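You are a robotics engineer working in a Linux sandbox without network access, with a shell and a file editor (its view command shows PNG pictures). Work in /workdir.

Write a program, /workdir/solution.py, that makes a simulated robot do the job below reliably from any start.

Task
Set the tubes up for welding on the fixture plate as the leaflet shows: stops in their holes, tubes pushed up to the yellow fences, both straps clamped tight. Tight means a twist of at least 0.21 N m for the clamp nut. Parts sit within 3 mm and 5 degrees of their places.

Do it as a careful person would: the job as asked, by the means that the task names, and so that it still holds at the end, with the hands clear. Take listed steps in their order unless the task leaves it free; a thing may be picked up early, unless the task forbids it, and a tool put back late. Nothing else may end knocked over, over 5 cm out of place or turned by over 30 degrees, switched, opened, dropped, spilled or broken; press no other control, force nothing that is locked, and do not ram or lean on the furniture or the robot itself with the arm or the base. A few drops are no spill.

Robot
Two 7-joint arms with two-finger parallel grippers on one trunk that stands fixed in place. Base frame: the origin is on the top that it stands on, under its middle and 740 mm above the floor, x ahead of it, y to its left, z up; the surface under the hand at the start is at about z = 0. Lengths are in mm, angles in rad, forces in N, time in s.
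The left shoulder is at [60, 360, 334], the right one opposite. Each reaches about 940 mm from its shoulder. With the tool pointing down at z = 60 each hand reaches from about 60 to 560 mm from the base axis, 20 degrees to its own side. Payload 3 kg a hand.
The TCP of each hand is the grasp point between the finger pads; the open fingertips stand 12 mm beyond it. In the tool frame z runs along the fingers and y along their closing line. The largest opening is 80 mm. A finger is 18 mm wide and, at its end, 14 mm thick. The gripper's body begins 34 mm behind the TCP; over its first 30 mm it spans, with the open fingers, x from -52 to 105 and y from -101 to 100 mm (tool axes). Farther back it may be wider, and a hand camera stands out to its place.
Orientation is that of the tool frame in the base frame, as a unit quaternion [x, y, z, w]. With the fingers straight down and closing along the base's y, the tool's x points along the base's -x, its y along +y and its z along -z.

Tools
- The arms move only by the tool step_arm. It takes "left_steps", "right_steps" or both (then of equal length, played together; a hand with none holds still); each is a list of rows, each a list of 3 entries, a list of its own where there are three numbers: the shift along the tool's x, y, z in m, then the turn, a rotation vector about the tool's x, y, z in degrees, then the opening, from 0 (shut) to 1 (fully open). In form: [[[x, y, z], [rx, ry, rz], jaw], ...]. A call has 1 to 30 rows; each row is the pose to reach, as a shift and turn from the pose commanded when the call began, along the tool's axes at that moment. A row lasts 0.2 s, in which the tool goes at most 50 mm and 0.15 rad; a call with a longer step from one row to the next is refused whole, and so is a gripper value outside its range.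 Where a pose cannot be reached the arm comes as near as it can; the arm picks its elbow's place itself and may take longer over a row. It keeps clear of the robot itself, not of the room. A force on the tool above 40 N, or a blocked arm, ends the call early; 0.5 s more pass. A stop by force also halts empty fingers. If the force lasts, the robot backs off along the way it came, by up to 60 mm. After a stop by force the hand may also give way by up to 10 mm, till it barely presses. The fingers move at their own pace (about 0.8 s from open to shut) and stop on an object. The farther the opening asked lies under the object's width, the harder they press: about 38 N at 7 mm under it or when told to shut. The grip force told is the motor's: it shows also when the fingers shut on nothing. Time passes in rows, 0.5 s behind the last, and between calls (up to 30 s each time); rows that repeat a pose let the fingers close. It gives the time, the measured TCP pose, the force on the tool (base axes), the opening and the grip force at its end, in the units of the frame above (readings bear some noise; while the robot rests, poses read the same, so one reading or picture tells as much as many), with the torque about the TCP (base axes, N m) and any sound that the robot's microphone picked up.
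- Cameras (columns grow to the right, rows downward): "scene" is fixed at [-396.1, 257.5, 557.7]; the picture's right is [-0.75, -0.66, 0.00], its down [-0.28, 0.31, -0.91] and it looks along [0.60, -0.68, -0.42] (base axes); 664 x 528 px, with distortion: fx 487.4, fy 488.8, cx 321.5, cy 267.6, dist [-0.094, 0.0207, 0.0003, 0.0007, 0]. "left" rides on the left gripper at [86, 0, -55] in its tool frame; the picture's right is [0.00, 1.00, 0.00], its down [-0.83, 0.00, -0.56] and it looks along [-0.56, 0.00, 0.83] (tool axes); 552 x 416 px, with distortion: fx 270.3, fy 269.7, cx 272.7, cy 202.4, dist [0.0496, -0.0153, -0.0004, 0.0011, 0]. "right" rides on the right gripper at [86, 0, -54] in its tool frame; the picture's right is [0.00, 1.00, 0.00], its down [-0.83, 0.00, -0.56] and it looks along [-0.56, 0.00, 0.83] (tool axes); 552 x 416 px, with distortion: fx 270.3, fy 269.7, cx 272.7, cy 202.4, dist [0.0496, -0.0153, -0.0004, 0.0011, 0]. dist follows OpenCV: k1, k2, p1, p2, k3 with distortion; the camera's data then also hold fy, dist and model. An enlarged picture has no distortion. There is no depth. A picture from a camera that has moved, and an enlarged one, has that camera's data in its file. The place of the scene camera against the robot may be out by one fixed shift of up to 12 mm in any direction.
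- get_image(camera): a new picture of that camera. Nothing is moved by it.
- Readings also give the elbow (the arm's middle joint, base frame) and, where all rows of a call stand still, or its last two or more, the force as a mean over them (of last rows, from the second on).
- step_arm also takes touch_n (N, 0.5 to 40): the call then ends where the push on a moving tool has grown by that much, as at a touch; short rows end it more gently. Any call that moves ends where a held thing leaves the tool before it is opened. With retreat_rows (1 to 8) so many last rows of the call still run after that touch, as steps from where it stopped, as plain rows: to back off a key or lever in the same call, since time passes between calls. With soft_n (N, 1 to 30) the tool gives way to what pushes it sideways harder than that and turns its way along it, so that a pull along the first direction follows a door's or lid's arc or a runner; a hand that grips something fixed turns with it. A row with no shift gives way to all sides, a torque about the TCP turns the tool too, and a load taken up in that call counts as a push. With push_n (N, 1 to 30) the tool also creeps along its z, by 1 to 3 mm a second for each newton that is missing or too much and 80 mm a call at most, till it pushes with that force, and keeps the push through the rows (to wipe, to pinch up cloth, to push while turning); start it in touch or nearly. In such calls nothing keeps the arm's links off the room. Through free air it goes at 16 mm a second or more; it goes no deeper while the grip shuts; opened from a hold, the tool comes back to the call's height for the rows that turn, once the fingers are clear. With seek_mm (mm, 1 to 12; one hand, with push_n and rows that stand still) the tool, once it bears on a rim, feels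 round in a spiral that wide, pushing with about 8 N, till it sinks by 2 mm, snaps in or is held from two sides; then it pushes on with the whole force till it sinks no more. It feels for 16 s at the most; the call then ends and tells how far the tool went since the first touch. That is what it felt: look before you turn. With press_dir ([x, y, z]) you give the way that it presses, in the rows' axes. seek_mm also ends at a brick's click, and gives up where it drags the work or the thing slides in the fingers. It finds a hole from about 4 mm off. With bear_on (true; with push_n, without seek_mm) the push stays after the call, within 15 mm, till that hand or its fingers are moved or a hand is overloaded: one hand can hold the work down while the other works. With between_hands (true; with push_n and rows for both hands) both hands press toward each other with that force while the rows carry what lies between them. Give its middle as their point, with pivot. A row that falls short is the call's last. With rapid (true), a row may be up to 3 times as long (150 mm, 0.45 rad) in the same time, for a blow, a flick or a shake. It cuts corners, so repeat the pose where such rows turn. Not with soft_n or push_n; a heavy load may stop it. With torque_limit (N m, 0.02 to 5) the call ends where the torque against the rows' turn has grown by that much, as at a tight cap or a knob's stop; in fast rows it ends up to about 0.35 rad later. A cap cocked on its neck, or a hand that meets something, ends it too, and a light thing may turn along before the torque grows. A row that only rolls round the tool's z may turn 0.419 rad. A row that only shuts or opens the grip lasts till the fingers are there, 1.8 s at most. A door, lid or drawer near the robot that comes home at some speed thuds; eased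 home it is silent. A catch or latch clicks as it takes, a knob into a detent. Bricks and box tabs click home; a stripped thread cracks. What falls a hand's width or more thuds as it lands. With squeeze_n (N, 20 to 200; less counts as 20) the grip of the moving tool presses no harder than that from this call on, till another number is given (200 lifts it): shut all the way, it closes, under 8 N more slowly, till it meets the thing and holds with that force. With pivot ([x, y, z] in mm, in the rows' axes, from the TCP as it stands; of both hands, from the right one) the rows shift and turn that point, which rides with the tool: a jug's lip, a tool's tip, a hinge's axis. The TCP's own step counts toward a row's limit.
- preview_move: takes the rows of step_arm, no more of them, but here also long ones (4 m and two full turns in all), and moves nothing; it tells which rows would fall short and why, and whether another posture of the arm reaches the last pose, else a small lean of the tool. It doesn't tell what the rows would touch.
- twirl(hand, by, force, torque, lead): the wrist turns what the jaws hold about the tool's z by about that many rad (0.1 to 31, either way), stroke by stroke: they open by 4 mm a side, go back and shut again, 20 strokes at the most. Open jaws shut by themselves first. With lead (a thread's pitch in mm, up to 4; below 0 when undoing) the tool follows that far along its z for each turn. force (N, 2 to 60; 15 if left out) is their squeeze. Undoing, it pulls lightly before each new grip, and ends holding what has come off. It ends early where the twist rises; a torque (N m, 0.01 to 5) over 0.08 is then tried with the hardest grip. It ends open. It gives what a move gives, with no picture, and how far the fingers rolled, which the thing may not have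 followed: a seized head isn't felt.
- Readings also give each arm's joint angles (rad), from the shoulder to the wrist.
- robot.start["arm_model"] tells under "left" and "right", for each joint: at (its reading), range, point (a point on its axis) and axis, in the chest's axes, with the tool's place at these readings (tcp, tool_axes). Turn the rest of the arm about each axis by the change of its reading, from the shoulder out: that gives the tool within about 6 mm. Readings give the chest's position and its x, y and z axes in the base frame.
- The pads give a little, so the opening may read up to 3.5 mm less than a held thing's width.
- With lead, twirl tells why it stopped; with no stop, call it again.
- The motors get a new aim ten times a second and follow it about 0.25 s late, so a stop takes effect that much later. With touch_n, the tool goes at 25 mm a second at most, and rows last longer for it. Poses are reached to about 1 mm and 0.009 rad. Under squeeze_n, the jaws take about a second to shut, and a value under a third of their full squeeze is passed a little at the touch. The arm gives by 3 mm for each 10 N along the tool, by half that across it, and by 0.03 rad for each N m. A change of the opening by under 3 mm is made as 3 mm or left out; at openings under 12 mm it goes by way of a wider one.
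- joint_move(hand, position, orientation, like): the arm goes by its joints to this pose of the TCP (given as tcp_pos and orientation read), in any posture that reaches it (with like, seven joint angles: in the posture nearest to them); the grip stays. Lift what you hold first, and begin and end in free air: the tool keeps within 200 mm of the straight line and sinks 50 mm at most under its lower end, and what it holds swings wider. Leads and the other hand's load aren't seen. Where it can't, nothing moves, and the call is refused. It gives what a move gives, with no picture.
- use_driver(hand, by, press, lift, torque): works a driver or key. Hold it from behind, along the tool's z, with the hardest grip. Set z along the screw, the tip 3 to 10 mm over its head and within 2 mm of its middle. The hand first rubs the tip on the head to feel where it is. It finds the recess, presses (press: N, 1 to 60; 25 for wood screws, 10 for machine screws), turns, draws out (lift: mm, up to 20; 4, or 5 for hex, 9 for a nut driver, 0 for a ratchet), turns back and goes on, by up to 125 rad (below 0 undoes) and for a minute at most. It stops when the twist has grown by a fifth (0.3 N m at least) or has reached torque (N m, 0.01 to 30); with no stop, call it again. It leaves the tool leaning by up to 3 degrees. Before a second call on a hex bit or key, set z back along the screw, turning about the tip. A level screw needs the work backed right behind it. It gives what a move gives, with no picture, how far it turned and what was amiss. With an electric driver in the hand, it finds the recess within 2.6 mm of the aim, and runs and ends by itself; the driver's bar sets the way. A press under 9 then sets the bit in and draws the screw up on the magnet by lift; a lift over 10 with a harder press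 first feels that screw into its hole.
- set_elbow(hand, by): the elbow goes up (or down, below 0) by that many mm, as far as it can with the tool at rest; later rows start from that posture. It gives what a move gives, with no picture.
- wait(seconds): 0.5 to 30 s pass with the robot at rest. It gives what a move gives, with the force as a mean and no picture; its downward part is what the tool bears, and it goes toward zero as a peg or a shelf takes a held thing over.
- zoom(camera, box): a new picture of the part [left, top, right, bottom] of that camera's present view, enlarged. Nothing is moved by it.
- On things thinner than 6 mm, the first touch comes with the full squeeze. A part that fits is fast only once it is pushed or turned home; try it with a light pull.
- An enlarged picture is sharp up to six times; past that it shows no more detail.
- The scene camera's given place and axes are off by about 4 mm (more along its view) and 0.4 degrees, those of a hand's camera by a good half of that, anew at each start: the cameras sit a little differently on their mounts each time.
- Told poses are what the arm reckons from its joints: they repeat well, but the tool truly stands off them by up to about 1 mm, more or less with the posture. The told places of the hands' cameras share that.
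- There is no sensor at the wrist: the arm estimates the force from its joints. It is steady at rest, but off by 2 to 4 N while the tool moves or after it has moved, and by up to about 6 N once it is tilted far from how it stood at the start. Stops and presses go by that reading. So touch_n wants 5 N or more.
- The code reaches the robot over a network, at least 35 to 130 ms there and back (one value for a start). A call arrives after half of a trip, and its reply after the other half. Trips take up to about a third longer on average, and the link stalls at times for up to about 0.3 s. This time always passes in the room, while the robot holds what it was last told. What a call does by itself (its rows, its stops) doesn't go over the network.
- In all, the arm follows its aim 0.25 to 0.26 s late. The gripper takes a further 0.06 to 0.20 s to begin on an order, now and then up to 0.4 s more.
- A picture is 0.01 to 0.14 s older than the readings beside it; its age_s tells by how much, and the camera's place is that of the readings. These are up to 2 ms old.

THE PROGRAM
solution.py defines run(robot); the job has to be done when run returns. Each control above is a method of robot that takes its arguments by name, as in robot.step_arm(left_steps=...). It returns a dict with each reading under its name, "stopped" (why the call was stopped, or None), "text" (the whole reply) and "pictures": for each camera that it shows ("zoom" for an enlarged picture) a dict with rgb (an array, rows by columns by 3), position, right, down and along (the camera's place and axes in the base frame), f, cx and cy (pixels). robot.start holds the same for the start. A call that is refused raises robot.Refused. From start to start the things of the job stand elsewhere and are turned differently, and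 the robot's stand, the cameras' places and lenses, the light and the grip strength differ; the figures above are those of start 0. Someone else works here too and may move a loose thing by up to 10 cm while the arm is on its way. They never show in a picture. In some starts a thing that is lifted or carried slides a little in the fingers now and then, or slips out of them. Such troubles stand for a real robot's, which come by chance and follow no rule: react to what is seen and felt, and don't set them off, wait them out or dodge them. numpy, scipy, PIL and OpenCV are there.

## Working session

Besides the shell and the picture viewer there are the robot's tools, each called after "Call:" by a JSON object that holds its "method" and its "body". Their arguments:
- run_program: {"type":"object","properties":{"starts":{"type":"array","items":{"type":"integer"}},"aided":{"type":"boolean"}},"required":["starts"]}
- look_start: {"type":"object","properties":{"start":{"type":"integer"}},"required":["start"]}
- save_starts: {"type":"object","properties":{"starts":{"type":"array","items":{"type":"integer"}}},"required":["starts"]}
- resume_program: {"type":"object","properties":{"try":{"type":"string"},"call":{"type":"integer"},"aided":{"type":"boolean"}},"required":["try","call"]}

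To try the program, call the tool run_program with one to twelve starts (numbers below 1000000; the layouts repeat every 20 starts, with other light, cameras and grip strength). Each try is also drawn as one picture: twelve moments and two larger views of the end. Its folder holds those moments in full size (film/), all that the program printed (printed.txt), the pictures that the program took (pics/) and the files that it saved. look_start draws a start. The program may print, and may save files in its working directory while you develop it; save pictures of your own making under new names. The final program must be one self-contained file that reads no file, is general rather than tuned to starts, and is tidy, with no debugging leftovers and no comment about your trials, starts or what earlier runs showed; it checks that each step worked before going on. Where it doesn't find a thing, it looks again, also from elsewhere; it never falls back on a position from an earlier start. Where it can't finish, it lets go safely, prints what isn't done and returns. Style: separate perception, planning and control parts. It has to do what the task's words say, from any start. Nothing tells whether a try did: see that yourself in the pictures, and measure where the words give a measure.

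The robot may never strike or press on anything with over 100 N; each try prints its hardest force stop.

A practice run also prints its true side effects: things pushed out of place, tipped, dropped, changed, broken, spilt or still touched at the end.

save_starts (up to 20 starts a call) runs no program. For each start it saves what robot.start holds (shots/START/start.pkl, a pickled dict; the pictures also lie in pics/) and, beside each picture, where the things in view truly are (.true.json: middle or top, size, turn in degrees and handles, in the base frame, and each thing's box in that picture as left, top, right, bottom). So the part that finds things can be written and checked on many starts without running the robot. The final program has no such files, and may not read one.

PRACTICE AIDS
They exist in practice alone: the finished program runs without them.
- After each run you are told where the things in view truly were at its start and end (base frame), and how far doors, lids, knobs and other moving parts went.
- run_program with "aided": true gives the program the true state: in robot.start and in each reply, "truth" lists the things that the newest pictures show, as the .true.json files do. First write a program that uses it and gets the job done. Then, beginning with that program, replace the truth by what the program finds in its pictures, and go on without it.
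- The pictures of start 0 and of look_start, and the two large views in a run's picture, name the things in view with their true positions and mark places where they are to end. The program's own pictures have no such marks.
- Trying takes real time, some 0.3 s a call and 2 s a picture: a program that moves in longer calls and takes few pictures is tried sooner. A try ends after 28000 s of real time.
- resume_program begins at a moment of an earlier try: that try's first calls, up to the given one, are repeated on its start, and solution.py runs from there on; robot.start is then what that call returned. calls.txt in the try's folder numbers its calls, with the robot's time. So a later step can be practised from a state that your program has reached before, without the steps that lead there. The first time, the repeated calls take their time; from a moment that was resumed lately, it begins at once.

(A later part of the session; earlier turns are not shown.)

Call:
{"method": "run_program", "body": {"starts": [410,411,412,413,414,415,416,417,418,419]}}

```text
start 410: the program ran to its end; ended at 1940 s after 1005 calls; force stops 0; side effects: none; picture: runs/064_start410/film.png
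truly, at the start (base frame, mm): long tube middle [429.0, 5.0, 13.0], turned -7.0 degrees; long tube middle [340.0, -56.0, 13.0], turned 1.0 degrees; short tube middle [287.0, -143.0, 13.0], turned 154.0 degrees; short tube middle [508.0, -124.0, 13.0], turned -4.0 degrees; short tube middle [472.0, -710.0, 13.0], turned -11.0 degrees; round stop middle [354.0, -557.0, 17.0], turned 23.0 degrees; round stop middle [492.0, -502.0, 17.0], turned -165.0 degrees; round stop middle [150.0, -511.0, 12.0], turned 90.0 degrees; round stop middle [88.0, -591.0, 17.0], turned 11.0 degrees; round stop middle [150.0, -626.0, 17.0], turned -139.0 degrees; round stop middle [340.0, -699.0, 17.0], turned 93.0 degrees; clamp strap middle [433.0, -609.0, 6.0], turned -85.0 degrees; clamp strap middle [425.0, -656.0, 6.0], turned -90.0 degrees; clamp nut middle [486.0, -444.0, 6.0], turned 96.0 degrees; clamp nut middle [462.0, -245.0, 6.0], turned -161.0 degrees; stop block middle [260.0, -665.0, 9.0], turned -90.0 degrees
truly, at the end (base frame, mm): long tube middle [241.0, -365.0, 33.0], turned 90.0 degrees; long tube middle [390.0, -365.0, 33.0], turned -90.0 degrees; short tube middle [316.0, -340.0, 33.0], turned 0.0 degrees; short tube middle [316.0, -240.0, 33.0], turned 0.0 degrees; short tube middle [316.0, -489.0, 33.0], turned 180.0 degrees; round stop middle [215.0, -465.0, 26.0], turned -157.0 degrees; round stop middle [315.0, -365.0, 26.0], turned 7.0 degrees; round stop middle [315.0, -515.0, 26.0], turned 96.0 degrees; round stop middle [315.0, -465.0, 26.0], turned -162.0 degrees; round stop middle [215.0, -265.0, 26.0], turned 102.0 degrees; round stop middle [315.0, -315.0, 26.0], turned 94.0 degrees; clamp strap middle [315.0, -265.0, 51.0], turned -90.0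 degrees; clamp strap middle [315.0, -415.0, 51.0], turned -90.0 degrees; clamp nut middle [315.0, -265.0, 63.0], turned -10.0 degrees; clamp nut middle [315.0, -415.0, 63.0], turned 107.0 degrees; upturned stool frame middle [335.0, 415.0, 60.0], turned -90.0 degrees
Looking again: the stop at (492, -502) is no longer there.
Looking again: the stop sits askew in the fingers.
Looking again: the stop is not in the fingers.
Looking again: the stop sits askew in the fingers.
Looking again: the stop is not in the fingers.
Looking again: the nut is not in the fingers.
The tubes are set up and both straps are clamped.

start 411: the program ran to its end; ended at 1586 s after 811 calls; force stops 0; side effects: none; picture: runs/064_start411/film.png
truly, at the start (base frame, mm): long tube middle [419.0, -76.0, 13.0], turned -1.0 degrees; long tube middle [323.0, -143.0, 13.0], turned 7.0 degrees; short tube middle [230.0, -246.0, 13.0], turned -158.0 degrees; short tube middle [455.0, -244.0, 13.0], turned -10.0 degrees; short tube middle [428.0, -836.0, 13.0], turned 155.0 degrees; round stop middle [144.0, -550.0, 17.0], turned 4.0 degrees; round stop middle [44.0, -823.0, 17.0], turned 82.0 degrees; round stop middle [270.0, -878.0, 17.0], turned 127.0 degrees; round stop middle [465.0, -484.0, 17.0], turned -138.0 degrees; round stop middle [518.0, -543.0, 17.0], turned 116.0 degrees; round stop middle [502.0, -615.0, 17.0], turned -118.0 degrees; clamp strap middle [81.0, -654.0, 6.0], turned -10.0 degrees; clamp strap middle [425.0, -756.0, 6.0], turned -90.0 degrees; clamp nut middle [478.0, -329.0, 6.0], turned -18.0 degrees; clamp nut middle [548.0, -716.0, 6.0], turned 30.0 degrees; stop block middle [260.0, -765.0, 9.0], turned -90.0 degrees
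truly, at the end (base frame, mm): long tube middle [241.0, -465.0, 33.0], turned -90.0 degrees; long tube middle [390.0, -465.0, 33.0], turned 90.0 degrees; short tube middle [316.0, -440.0, 33.0], turned -180.0 degrees; short tube middle [316.0, -340.0, 33.0], turned 0.0 degrees; short tube middle [316.0, -590.0, 33.0], turned 0.0 degrees; round stop middle [315.0, -565.0, 26.0], turned 64.0 degrees; round stop middle [315.0, -465.0, 26.0], turned -158.0 degrees; round stop middle [315.0, -615.0, 26.0], turned -156.0 degrees; round stop middle [215.0, -365.0, 26.0], turned -3.0 degrees; round stop middle [215.0, -565.0, 26.0], turned 116.0 degrees; round stop middle [315.0, -415.0, 26.0], turned -104.0 degrees; clamp strap middle [315.0, -365.0, 51.0], turned -90.0 degrees; clamp strap middle [315.0, -515.0, 51.0], turned 90.0 degrees; clamp nut middle [315.0, -365.0, 63.0], turned 44.0 degrees; clamp nut middle [315.0, -515.0, 63.0], turned -62.0 degrees; upturned stool frame middle [335.0, 315.0, 60.0], turned -90.0 degrees
Looking again: the stop is not in the fingers.
Looking again: the nut is not in the fingers.
The tubes are set up and both straps are clamped.

start 412: the program ran to its end; ended at 1705 s after 838 calls; force stops 0; side effects: none; picture: runs/064_start412/film.png
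truly, at the start (base frame, mm): long tube middle [368.0, -2.0, 13.0], turned -5.0 degrees; long tube middle [365.0, -60.0, 13.0], turned 0.0 degrees; short tube middle [244.0, -129.0, 13.0], turned 22.0 degrees; short tube middle [435.0, -135.0, 13.0], turned 147.0 degrees; short tube middle [392.0, -700.0, 13.0], turned -1.0 degrees; round stop middle [343.0, -560.0, 17.0], turned -141.0 degrees; round stop middle [103.0, -669.0, 17.0], turned 175.0 degrees; round stop middle [92.0, -621.0, 17.0], turned -36.0 degrees; round stop middle [175.0, -724.0, 17.0], turned 102.0 degrees; round stop middle [476.0, -747.0, 17.0], turned -174.0 degrees; clamp strap middle [425.0, -600.0, 6.0], turned -90.0 degrees; clamp strap middle [469.0, -653.0, 6.0], turned -91.0 degrees; clamp nut middle [498.0, -234.0, 6.0], turned 76.0 degrees; clamp nut middle [480.0, -454.0, 6.0], turned -165.0 degrees; welding leaflet middle [640.0, -351.0, 133.0], turned -91.0 degrees; rubber glide middle [486.0, 94.0, 6.0], turned -90.0 degrees
truly, at the end (base frame, mm): long tube middle [241.0, -365.0, 33.0], turned -90.0 degrees; long tube middle [390.0, -365.0, 33.0], turned -90.0 degrees; short tube middle [316.0, -340.0, 33.0], turned 180.0 degrees; short tube middle [316.0, -240.0, 33.0], turned 0.0 degrees; short tube middle [316.0, -490.0, 33.0], turned 180.0 degrees; round stop middle [315.0, -515.0, 26.0], turned 168.0 degrees; round stop middle [215.0, -465.0, 26.0], turned 85.0 degrees; round stop middle [315.0, -315.0, 26.0], turned 28.0 degrees; round stop middle [215.0, -265.0, 26.0], turned 159.0 degrees; round stop middle [315.0, -365.0, 26.0], turned -138.0 degrees; round stop middle [315.0, -465.0, 26.0], turned -68.0 degrees; clamp strap middle [315.0, -265.0, 51.0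], turned -90.0 degrees; clamp strap middle [315.0, -415.0, 51.0], turned -90.0 degrees; clamp nut middle [315.0, -415.0, 63.0], turned 88.0 degrees; clamp nut middle [315.0, -265.0, 63.0], turned -52.0 degrees; upturned stool frame middle [335.0, 415.0, 60.0], turned -90.0 degrees
Looking again: the stop is not in the fingers.
Looking again: the stop is not in the fingers.
Looking again: the strap is not in the fingers.
The tubes are set up and both straps are clamped.

start 413: the program ran to its end; ended at 1414 s after 728 calls; force stops 0; side effects: none; picture: runs/064_start413/film.png
truly, at the start (base frame, mm): long tube middle [410.0, -93.0, 13.0], turned -177.0 degrees; long tube middle [331.0, -152.0, 13.0], turned 3.0 degrees; short tube middle [210.0, -234.0, 13.0], turned -165.0 degrees; short tube middle [468.0, -215.0, 13.0], turned -178.0 degrees; short tube middle [459.0, -813.0, 13.0], turned 1.0 degrees; round stop middle [349.0, -833.0, 17.0], turned 28.0 degrees; round stop middle [497.0, -561.0, 17.0], turned -9.0 degrees; round stop middle [569.0, -852.0, 17.0], turned -17.0 degrees; round stop middle [407.0, -875.0, 17.0], turned -52.0 degrees; clamp strap middle [450.0, -710.0, 6.0], turned -92.0 degrees; clamp strap middle [464.0, -756.0, 6.0], turned -88.0 degrees; clamp nut middle [476.0, -662.0, 6.0], turned 80.0 degrees; clamp nut middle [503.0, -409.0, 6.0], turned 9.0 degrees; welding leaflet middle [639.0, -465.0, 133.0], turned -90.0 degrees; rubber glide middle [486.0, -6.0, 6.0], turned -90.0 degrees; rubber glide middle [486.0, 66.0, 6.0], turned -90.0 degrees
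truly, at the end (base frame, mm): long tube middle [241.0, -465.0, 33.0], turned 90.0 degrees; long tube middle [390.0, -465.0, 33.0], turned 90.0 degrees; short tube middle [316.0, -440.0, 33.0], turned 180.0 degrees; short tube middle [316.0, -340.0, 33.0], turned 0.0 degrees; short tube middle [316.0, -590.0, 33.0], turned 180.0 degrees; round stop middle [215.0, -365.0, 26.0], turned 166.0 degrees; round stop middle [315.0, -465.0, 26.0], turned 148.0 degrees; round stop middle [215.0, -565.0, 26.0], turned -62.0 degrees; round stop middle [315.0, -415.0, 26.0], turned 21.0 degrees; round stop middle [315.0, -565.0, 26.0], turned 88.0 degrees; round stop middle [315.0, -615.0, 26.0], turned 83.0 degrees; clamp strap middle [315.0, -515.0, 51.0], turned 90.0 degrees; clamp strap middle [315.0, -365.0, 51.0], turned -90.0 degrees; clamp nut middle [315.0, -515.0, 63.0], turned 117.0 degrees; clamp nut middle [315.0, -365.0, 63.0], turned 62.0 degrees; upturned stool frame middle [335.0, 315.0, 60.0], turned -90.0 degrees
The tubes are set up and both straps are clamped.

start 414: the program ran to its end; ended at 1331 s after 704 calls; force stops 1, the hardest at 40 N; side effects: none; picture: runs/064_start414/film.png
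truly, at the start (base frame, mm): long tube middle [268.0, -80.0, 13.0], turned -2.0 degrees; long tube middle [205.0, -151.0, 13.0], turned -8.0 degrees; short tube middle [267.0, -249.0, 13.0], turned -154.0 degrees; short tube middle [479.0, -347.0, 13.0], turned 66.0 degrees; short tube middle [490.0, -837.0, 13.0], turned -10.0 degrees; round stop middle [73.0, -869.0, 17.0], turned 178.0 degrees; round stop middle [381.0, -807.0, 17.0], turned 148.0 degrees; round stop middle [380.0, -749.0, 17.0], turned 33.0 degrees; round stop middle [233.0, -883.0, 17.0], turned -66.0 degrees; round stop middle [228.0, -661.0, 17.0], turned -55.0 degrees; round stop middle [169.0, -573.0, 17.0], turned -132.0 degrees; clamp strap middle [418.0, -695.0, 6.0], turned -90.0 degrees; clamp strap middle [107.0, -738.0, 6.0], turned 30.0 degrees; clamp nut middle [487.0, -523.0, 6.0], turned -20.0 degrees; clamp nut middle [493.0, -595.0, 6.0], turned -95.0 degrees; rubber glide middle [486.0, -6.0, 6.0], turned -90.0 degrees
truly, at the end (base frame, mm): long tube middle [390.0, -465.0, 33.0], turned -90.0 degrees; long tube middle [241.0, -465.0, 33.0], turned 90.0 degrees; short tube middle [316.0, -441.0, 33.0], turned -180.0 degrees; short tube middle [315.0, -340.0, 33.0], turned -180.0 degrees; short tube middle [316.0, -589.0, 33.0], turned -180.0 degrees; round stop middle [315.0, -565.0, 26.0], turned -45.0 degrees; round stop middle [315.0, -465.0, 26.0], turned -93.0 degrees; round stop middle [315.0, -415.0, 26.0], turned -177.0 degrees; round stop middle [315.0, -615.0, 26.0], turned 54.0 degrees; round stop middle [215.0, -365.0, 26.0], turned -10.0 degrees; round stop middle [215.0, -565.0, 26.0], turned -132.0 degrees; clamp strap middle [315.0, -515.0, 51.0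], turned 90.0 degrees; clamp strap middle [314.0, -365.0, 51.0], turned -90.0 degrees; clamp nut middle [315.0, -365.0, 63.0], turned -149.0 degrees; clamp nut middle [315.0, -515.0, 63.0], turned -157.0 degrees; upturned stool frame middle [335.0, 315.0, 60.0], turned -90.0 degrees
The tubes are set up and both straps are clamped.

start 415: the program ran to its end; ended at 2044 s after 1031 calls; force stops 1, the hardest at 40 N; side effects: none; picture: runs/064_start415/film.png
truly, at the start (base frame, mm): long tube middle [336.0, 3.0, 13.0], turned -6.0 degrees; long tube middle [428.0, -91.0, 13.0], turned 1.0 degrees; short tube middle [153.0, -152.0, 13.0], turned 51.0 degrees; short tube middle [494.0, -232.0, 13.0], turned -93.0 degrees; short tube middle [392.0, -731.0, 13.0], turned 164.0 degrees; round stop middle [27.0, -670.0, 17.0], turned 55.0 degrees; round stop middle [438.0, -497.0, 17.0], turned 86.0 degrees; round stop middle [492.0, -499.0, 17.0], turned -7.0 degrees; round stop middle [433.0, -583.0, 17.0], turned 92.0 degrees; round stop middle [469.0, -430.0, 12.0], turned -98.0 degrees; clamp strap middle [103.0, -578.0, 6.0], turned -6.0 degrees; clamp strap middle [413.0, -647.0, 6.0], turned -82.0 degrees; clamp nut middle [501.0, -438.0, 6.0], turned -108.0 degrees; clamp nut middle [497.0, -360.0, 6.0], turned -158.0 degrees; rubber glide middle [486.0, 94.0, 6.0], turned -90.0 degrees; rubber glide middle [414.0, 94.0, 6.0], turned -90.0 degrees
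truly, at the end (base frame, mm): long tube middle [241.0, -365.0, 33.0], turned -90.0 degrees; long tube middle [390.0, -366.0, 33.0], turned -90.0 degrees; short tube middle [316.0, -240.0, 33.0], turned 180.0 degrees; short tube middle [316.0, -339.0, 33.0], turned 0.0 degrees; short tube middle [316.0, -490.0, 33.0], turned 0.0 degrees; round stop middle [315.0, -515.0, 26.0], turned 69.0 degrees; round stop middle [215.0, -465.0, 26.0], turned -111.0 degrees; round stop middle [315.0, -365.0, 26.0], turned -111.0 degrees; round stop middle [315.0, -315.0, 26.0], turned 27.0 degrees; round stop middle [215.0, -265.0, 26.0], turned -43.0 degrees; round stop middle [315.0, -465.0, 26.0], turned -79.0 degrees; clamp strap middle [315.0, -415.0, 51.0], turned -90.0 degrees; clamp strap middle [316.0, -265.0, 51.0], turned -90.0 degrees; clamp nut middle [315.0, -415.0, 63.0], turned 103.0 degrees; clamp nut middle [315.0, -265.0, 63.0], turned 136.0 degrees; upturned stool frame middle [335.0, 415.0, 60.0], turned -90.0 degrees
Looking again: the stop at (235, -558) is no longer there.
Looking again: the stop is not in the fingers.
Looking again: the stop is not in the fingers.
Looking again: the stop is not in the fingers.
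Looking again: the stop does not go down into its place.
Looking again: the stop is not in the fingers.
The tubes are set up and both straps are clamped.

start 416: the program ran to its end; ended at 1674 s after 850 calls; force stops 0; side effects: none; picture: runs/064_start416/film.png
truly, at the start (base frame, mm): long tube middle [300.0, 104.0, 13.0], turned 3.0 degrees; long tube middle [347.0, 46.0, 13.0], turned 1.0 degrees; short tube middle [115.0, -78.0, 13.0], turned -17.0 degrees; short tube middle [466.0, -88.0, 13.0], turned 97.0 degrees; short tube middle [453.0, -613.0, 13.0], turned 180.0 degrees; round stop middle [466.0, -360.0, 17.0], turned -94.0 degrees; round stop middle [338.0, -457.0, 17.0], turned -57.0 degrees; round stop middle [399.0, -658.0, 17.0], turned -145.0 degrees; clamp strap middle [419.0, -511.0, 6.0], turned -93.0 degrees; clamp strap middle [414.0, -569.0, 6.0], turned -89.0 degrees; clamp nut middle [496.0, -422.0, 6.0], turned -22.0 degrees; clamp nut middle [473.0, -272.0, 6.0], turned -20.0 degrees; welding leaflet middle [644.0, -237.0, 133.0], turned -91.0 degrees; stop block middle [260.0, -565.0, 9.0], turned -90.0 degrees; rubber glide middle [486.0, 194.0, 6.0], turned -90.0 degrees; rubber glide middle [414.0, 194.0, 6.0], turned -90.0 degrees
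truly, at the end (base frame, mm): long tube middle [241.0, -265.0, 33.0], turned -90.0 degrees; long tube middle [390.0, -266.0, 33.0], turned -90.0 degrees; short tube middle [316.0, -240.0, 33.0], turned 0.0 degrees; short tube middle [316.0, -140.0, 33.0], turned 180.0 degrees; short tube middle [316.0, -390.0, 33.0], turned 0.0 degrees; round stop middle [215.0, -165.0, 26.0], turned -50.0 degrees; round stop middle [215.0, -365.0, 26.0], turned -179.0 degrees; round stop middle [315.0, -365.0, 26.0], turned -45.0 degrees; round stop middle [315.0, -215.0, 26.0], turned -16.0 degrees; round stop middle [315.0, -265.0, 26.0], turned 46.0 degrees; round stop middle [315.0, -415.0, 26.0], turned 150.0 degrees; clamp strap middle [315.0, -165.0, 51.0], turned 90.0 degrees; clamp strap middle [315.0, -315.0, 51.0], turned -90.0 degrees; clamp nut middle [315.0, -315.0, 63.0], turned 30.0 degrees; clamp nut middle [315.0, -165.0, 63.0], turned -145.0 degrees; upturned stool frame middle [335.0, 515.0, 60.0], turned -90.0 degrees
Looking again: the stop is not in the fingers.
Looking again: the long tube is not in the fingers.
Looking again: the long tube is not in the fingers.
The tubes are set up and both straps are clamped.

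start 417: the program ran to its end; ended at 1321 s after 703 calls; force stops 0; side effects: none; picture: runs/064_start417/film.png
truly, at the start (base frame, mm): long tube middle [347.0, -69.0, 13.0], turned -2.0 degrees; long tube middle [275.0, -159.0, 13.0], turned 0.0 degrees; short tube middle [476.0, -416.0, 13.0], turned -112.0 degrees; short tube middle [323.0, -248.0, 13.0], turned -47.0 degrees; short tube middle [424.0, -806.0, 13.0], turned -2.0 degrees; round stop middle [368.0, -875.0, 17.0], turned 176.0 degrees; round stop middle [471.0, -656.0, 17.0], turned -114.0 degrees; round stop middle [177.0, -678.0, 17.0], turned -34.0 degrees; round stop middle [613.0, -806.0, 17.0], turned 143.0 degrees; round stop middle [225.0, -876.0, 17.0], turned 139.0 degrees; round stop middle [122.0, -566.0, 17.0], turned 19.0 degrees; clamp strap middle [425.0, -700.0, 6.0], turned -90.0 degrees; clamp strap middle [420.0, -752.0, 6.0], turned -81.0 degrees; clamp nut middle [458.0, -534.0, 6.0], turned 93.0 degrees; clamp nut middle [473.0, -583.0, 6.0], turned -98.0 degrees; rubber glide middle [486.0, -6.0, 6.0], turned -90.0 degrees
truly, at the end (base frame, mm): long tube middle [390.0, -465.0, 33.0], turned -90.0 degrees; long tube middle [241.0, -465.0, 33.0], turned -90.0 degrees; short tube middle [316.0, -440.0, 33.0], turned 0.0 degrees; short tube middle [316.0, -340.0, 33.0], turned 0.0 degrees; short tube middle [316.0, -590.0, 33.0], turned 180.0 degrees; round stop middle [315.0, -565.0, 26.0], turned -64.0 degrees; round stop middle [215.0, -565.0, 26.0], turned -129.0 degrees; round stop middle [215.0, -365.0, 26.0], turned 86.0 degrees; round stop middle [315.0, -465.0, 26.0], turned -128.0 degrees; round stop middle [315.0, -615.0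, 26.0], turned -86.0 degrees; round stop middle [315.0, -415.0, 26.0], turned -161.0 degrees; clamp strap middle [315.0, -515.0, 51.0], turned 90.0 degrees; clamp strap middle [314.0, -365.0, 51.0], turned -90.0 degrees; clamp nut middle [315.0, -515.0, 63.0], turned 153.0 degrees; clamp nut middle [315.0, -365.0, 63.0], turned 152.0 degrees; upturned stool frame middle [335.0, 315.0, 60.0], turned -90.0 degrees
The tubes are set up and both straps are clamped.

start 418: the program ran to its end; ended at 1850 s after 961 calls; force stops 0; side effects: none; picture: runs/064_start418/film.png
truly, at the start (base frame, mm): long tube middle [374.0, 4.0, 13.0], turned 1.0 degrees; long tube middle [294.0, -54.0, 13.0], turned 0.0 degrees; short tube middle [237.0, -153.0, 13.0], turned -157.0 degrees; short tube middle [423.0, -328.0, 13.0], turned -109.0 degrees; short tube middle [352.0, -716.0, 13.0], turned -1.0 degrees; round stop middle [411.0, -512.0, 17.0], turned -92.0 degrees; round stop middle [345.0, -581.0, 12.0], turned -1.0 degrees; round stop middle [400.0, -557.0, 17.0], turned 22.0 degrees; round stop middle [369.0, -656.0, 17.0], turned -157.0 degrees; round stop middle [296.0, -595.0, 17.0], turned -54.0 degrees; clamp strap middle [443.0, -603.0, 6.0], turned 91.0 degrees; clamp strap middle [430.0, -761.0, 6.0], turned -89.0 degrees; clamp nut middle [438.0, -177.0, 6.0], turned 94.0 degrees; clamp nut middle [438.0, -438.0, 6.0], turned -103.0 degrees; welding leaflet middle [580.0, -356.0, 133.0], turned -93.0 degrees; stop block middle [210.0, -665.0, 9.0], turned -90.0 degrees
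truly, at the end (base frame, mm): long tube middle [191.0, -365.0, 33.0], turned 90.0 degrees; long tube middle [340.0, -365.0, 33.0], turned 90.0 degrees; short tube middle [266.0, -240.0, 33.0], turned 0.0 degrees; short tube middle [266.0, -340.0, 33.0], turned 0.0 degrees; short tube middle [266.0, -489.0, 33.0], turned -180.0 degrees; round stop middle [265.0, -465.0, 26.0], turned -111.0 degrees; round stop middle [265.0, -515.0, 26.0], turned 138.0 degrees; round stop middle [165.0, -265.0, 26.0], turned -140.0 degrees; round stop middle [165.0, -465.0, 26.0], turned 127.0 degrees; round stop middle [265.0, -365.0, 26.0], turned 130.0 degrees; round stop middle [265.0, -315.0, 26.0], turned 36.0 degrees; clamp strap middle [264.0, -265.0, 51.0], turned -90.0 degrees; clamp strap middle [265.0, -415.0, 51.0], turned 90.0 degrees; clamp nut middle [265.0, -415.0, 63.0], turned -152.0 degrees; clamp nut middle [265.0, -265.0, 63.0], turned -19.0 degrees; feet leaflet middle [579.0, 415.0, 133.0], turned -90.0 degrees
Looking again: the stop at (410, -512) is no longer there.
Looking again: the nut sits askew in the fingers.
Looking again: the nut is not in the fingers.
The tubes are set up and both straps are clamped.

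start 419: the program ran to its end; ended at 1516 s after 778 calls; force stops 0; side effects: none; picture: runs/064_start419/film.png
truly, at the start (base frame, mm): long tube middle [469.0, -81.0, 13.0], turned 0.0 degrees; long tube middle [231.0, -180.0, 13.0], turned -15.0 degrees; short tube middle [293.0, -270.0, 13.0], turned 5.0 degrees; short tube middle [446.0, -225.0, 13.0], turned 8.0 degrees; short tube middle [394.0, -848.0, 13.0], turned 165.0 degrees; round stop middle [270.0, -661.0, 17.0], turned -70.0 degrees; round stop middle [137.0, -619.0, 17.0], turned -23.0 degrees; round stop middle [210.0, -877.0, 17.0], turned -74.0 degrees; round stop middle [143.0, -435.0, 12.0], turned 93.0 degrees; round stop middle [623.0, -782.0, 17.0], turned -128.0 degrees; round stop middle [137.0, -794.0, 17.0], turned -163.0 degrees; clamp strap middle [423.0, -688.0, 6.0], turned -95.0 degrees; clamp strap middle [462.0, -760.0, 6.0], turned -87.0 degrees; clamp nut middle [475.0, -449.0, 6.0], turned -176.0 degrees; clamp nut middle [458.0, -526.0, 6.0], turned 73.0 degrees; rubber glide middle [486.0, -6.0, 6.0], turned -90.0 degrees
truly, at the end (base frame, mm): long tube middle [241.0, -465.0, 33.0], turned -90.0 degrees; long tube middle [390.0, -465.0, 33.0], turned 90.0 degrees; short tube middle [316.0, -441.0, 33.0], turned 0.0 degrees; short tube middle [316.0, -340.0, 33.0], turned 180.0 degrees; short tube middle [316.0, -590.0, 33.0], turned 180.0 degrees; round stop middle [215.0, -365.0, 26.0], turned -24.0 degrees; round stop middle [315.0, -415.0, 26.0], turned 7.0 degrees; round stop middle [315.0, -565.0, 26.0], turned 31.0 degrees; round stop middle [315.0, -615.0, 26.0], turned -142.0 degrees; round stop middle [315.0, -465.0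, 26.0], turned -146.0 degrees; round stop middle [215.0, -565.0, 26.0], turned -27.0 degrees; clamp strap middle [315.0, -364.0, 51.0], turned -90.0 degrees; clamp strap middle [315.0, -515.0, 51.0], turned 90.0 degrees; clamp nut middle [315.0, -365.0, 63.0], turned 5.0 degrees; clamp nut middle [315.0, -515.0, 63.0], turned 174.0 degrees; upturned stool frame middle [335.0, 315.0, 60.0], turned -90.0 degrees
Looking again: the nut at (458, -526) is no longer there.
The tubes are set up and both straps are clamped.
```

```bash
cd /workdir; cmp solution.py /tmp/final_063.py && echo same; cat runs/06[34]_*/printed.txt | grep -c "not in the fingers"; grep -l "not in the fingers" runs/06[34]_*/printed.txt | wc -l; cat runs/06[34]_*/printed.txt | sed -E 's/the (stop|nut|strap|long tube|short tube)( at \([^)]*\))?/X/' | sort | uniq -c
```

```text
same
23
11
      1 Looking again: X does not go down into its place.
      6 Looking again: X is no longer there.
     23 Looking again: X is not in the fingers.
      3 Looking again: X sits askew in the fingers.
      1 Planning anew: there is no free path for the arm.
     20 The tubes are set up and both straps are clamped.
```

View /workdir/runs/064_start415/film.png

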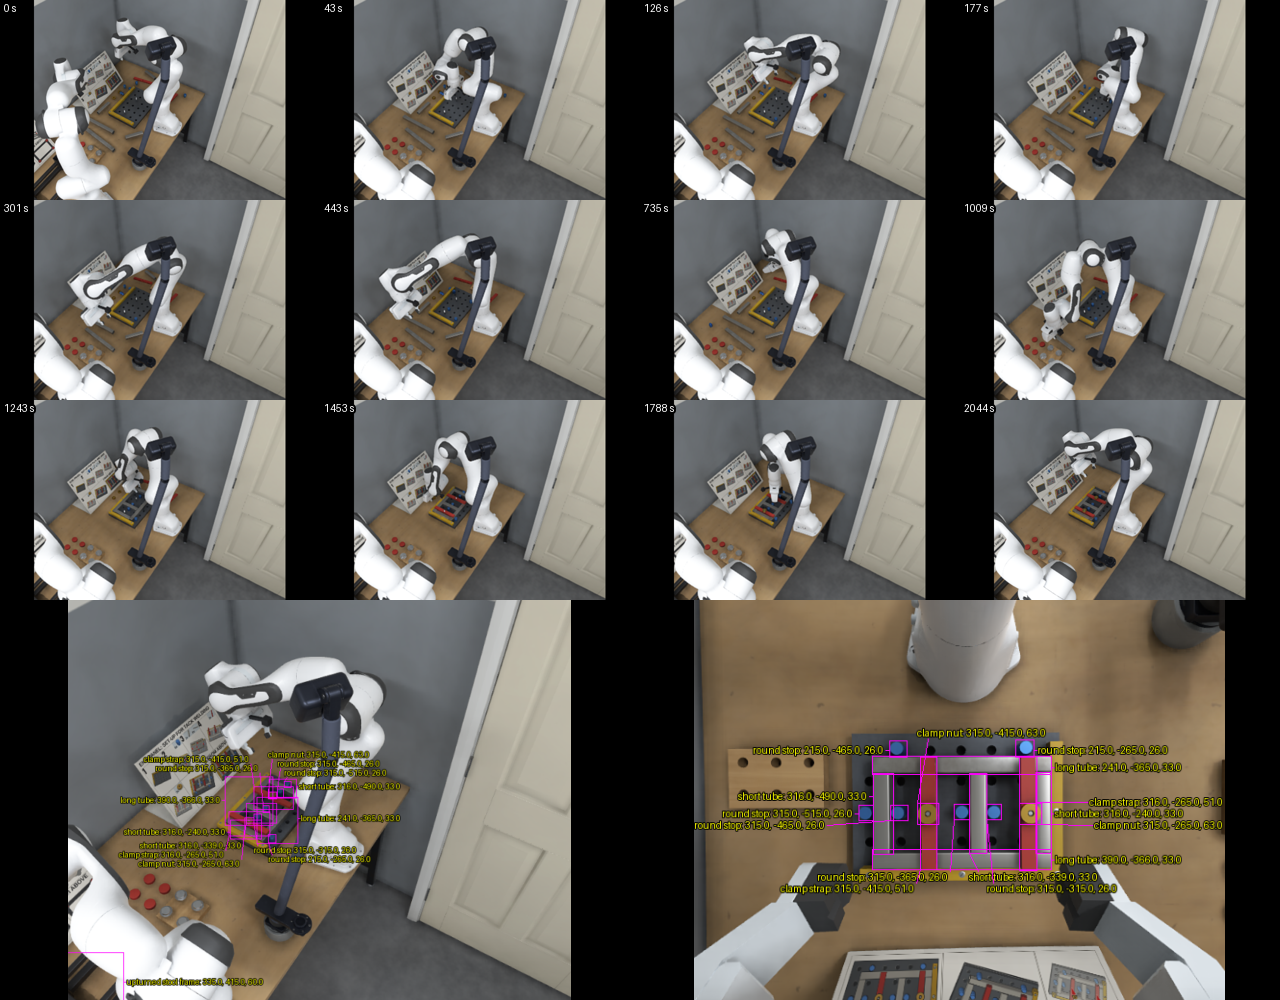

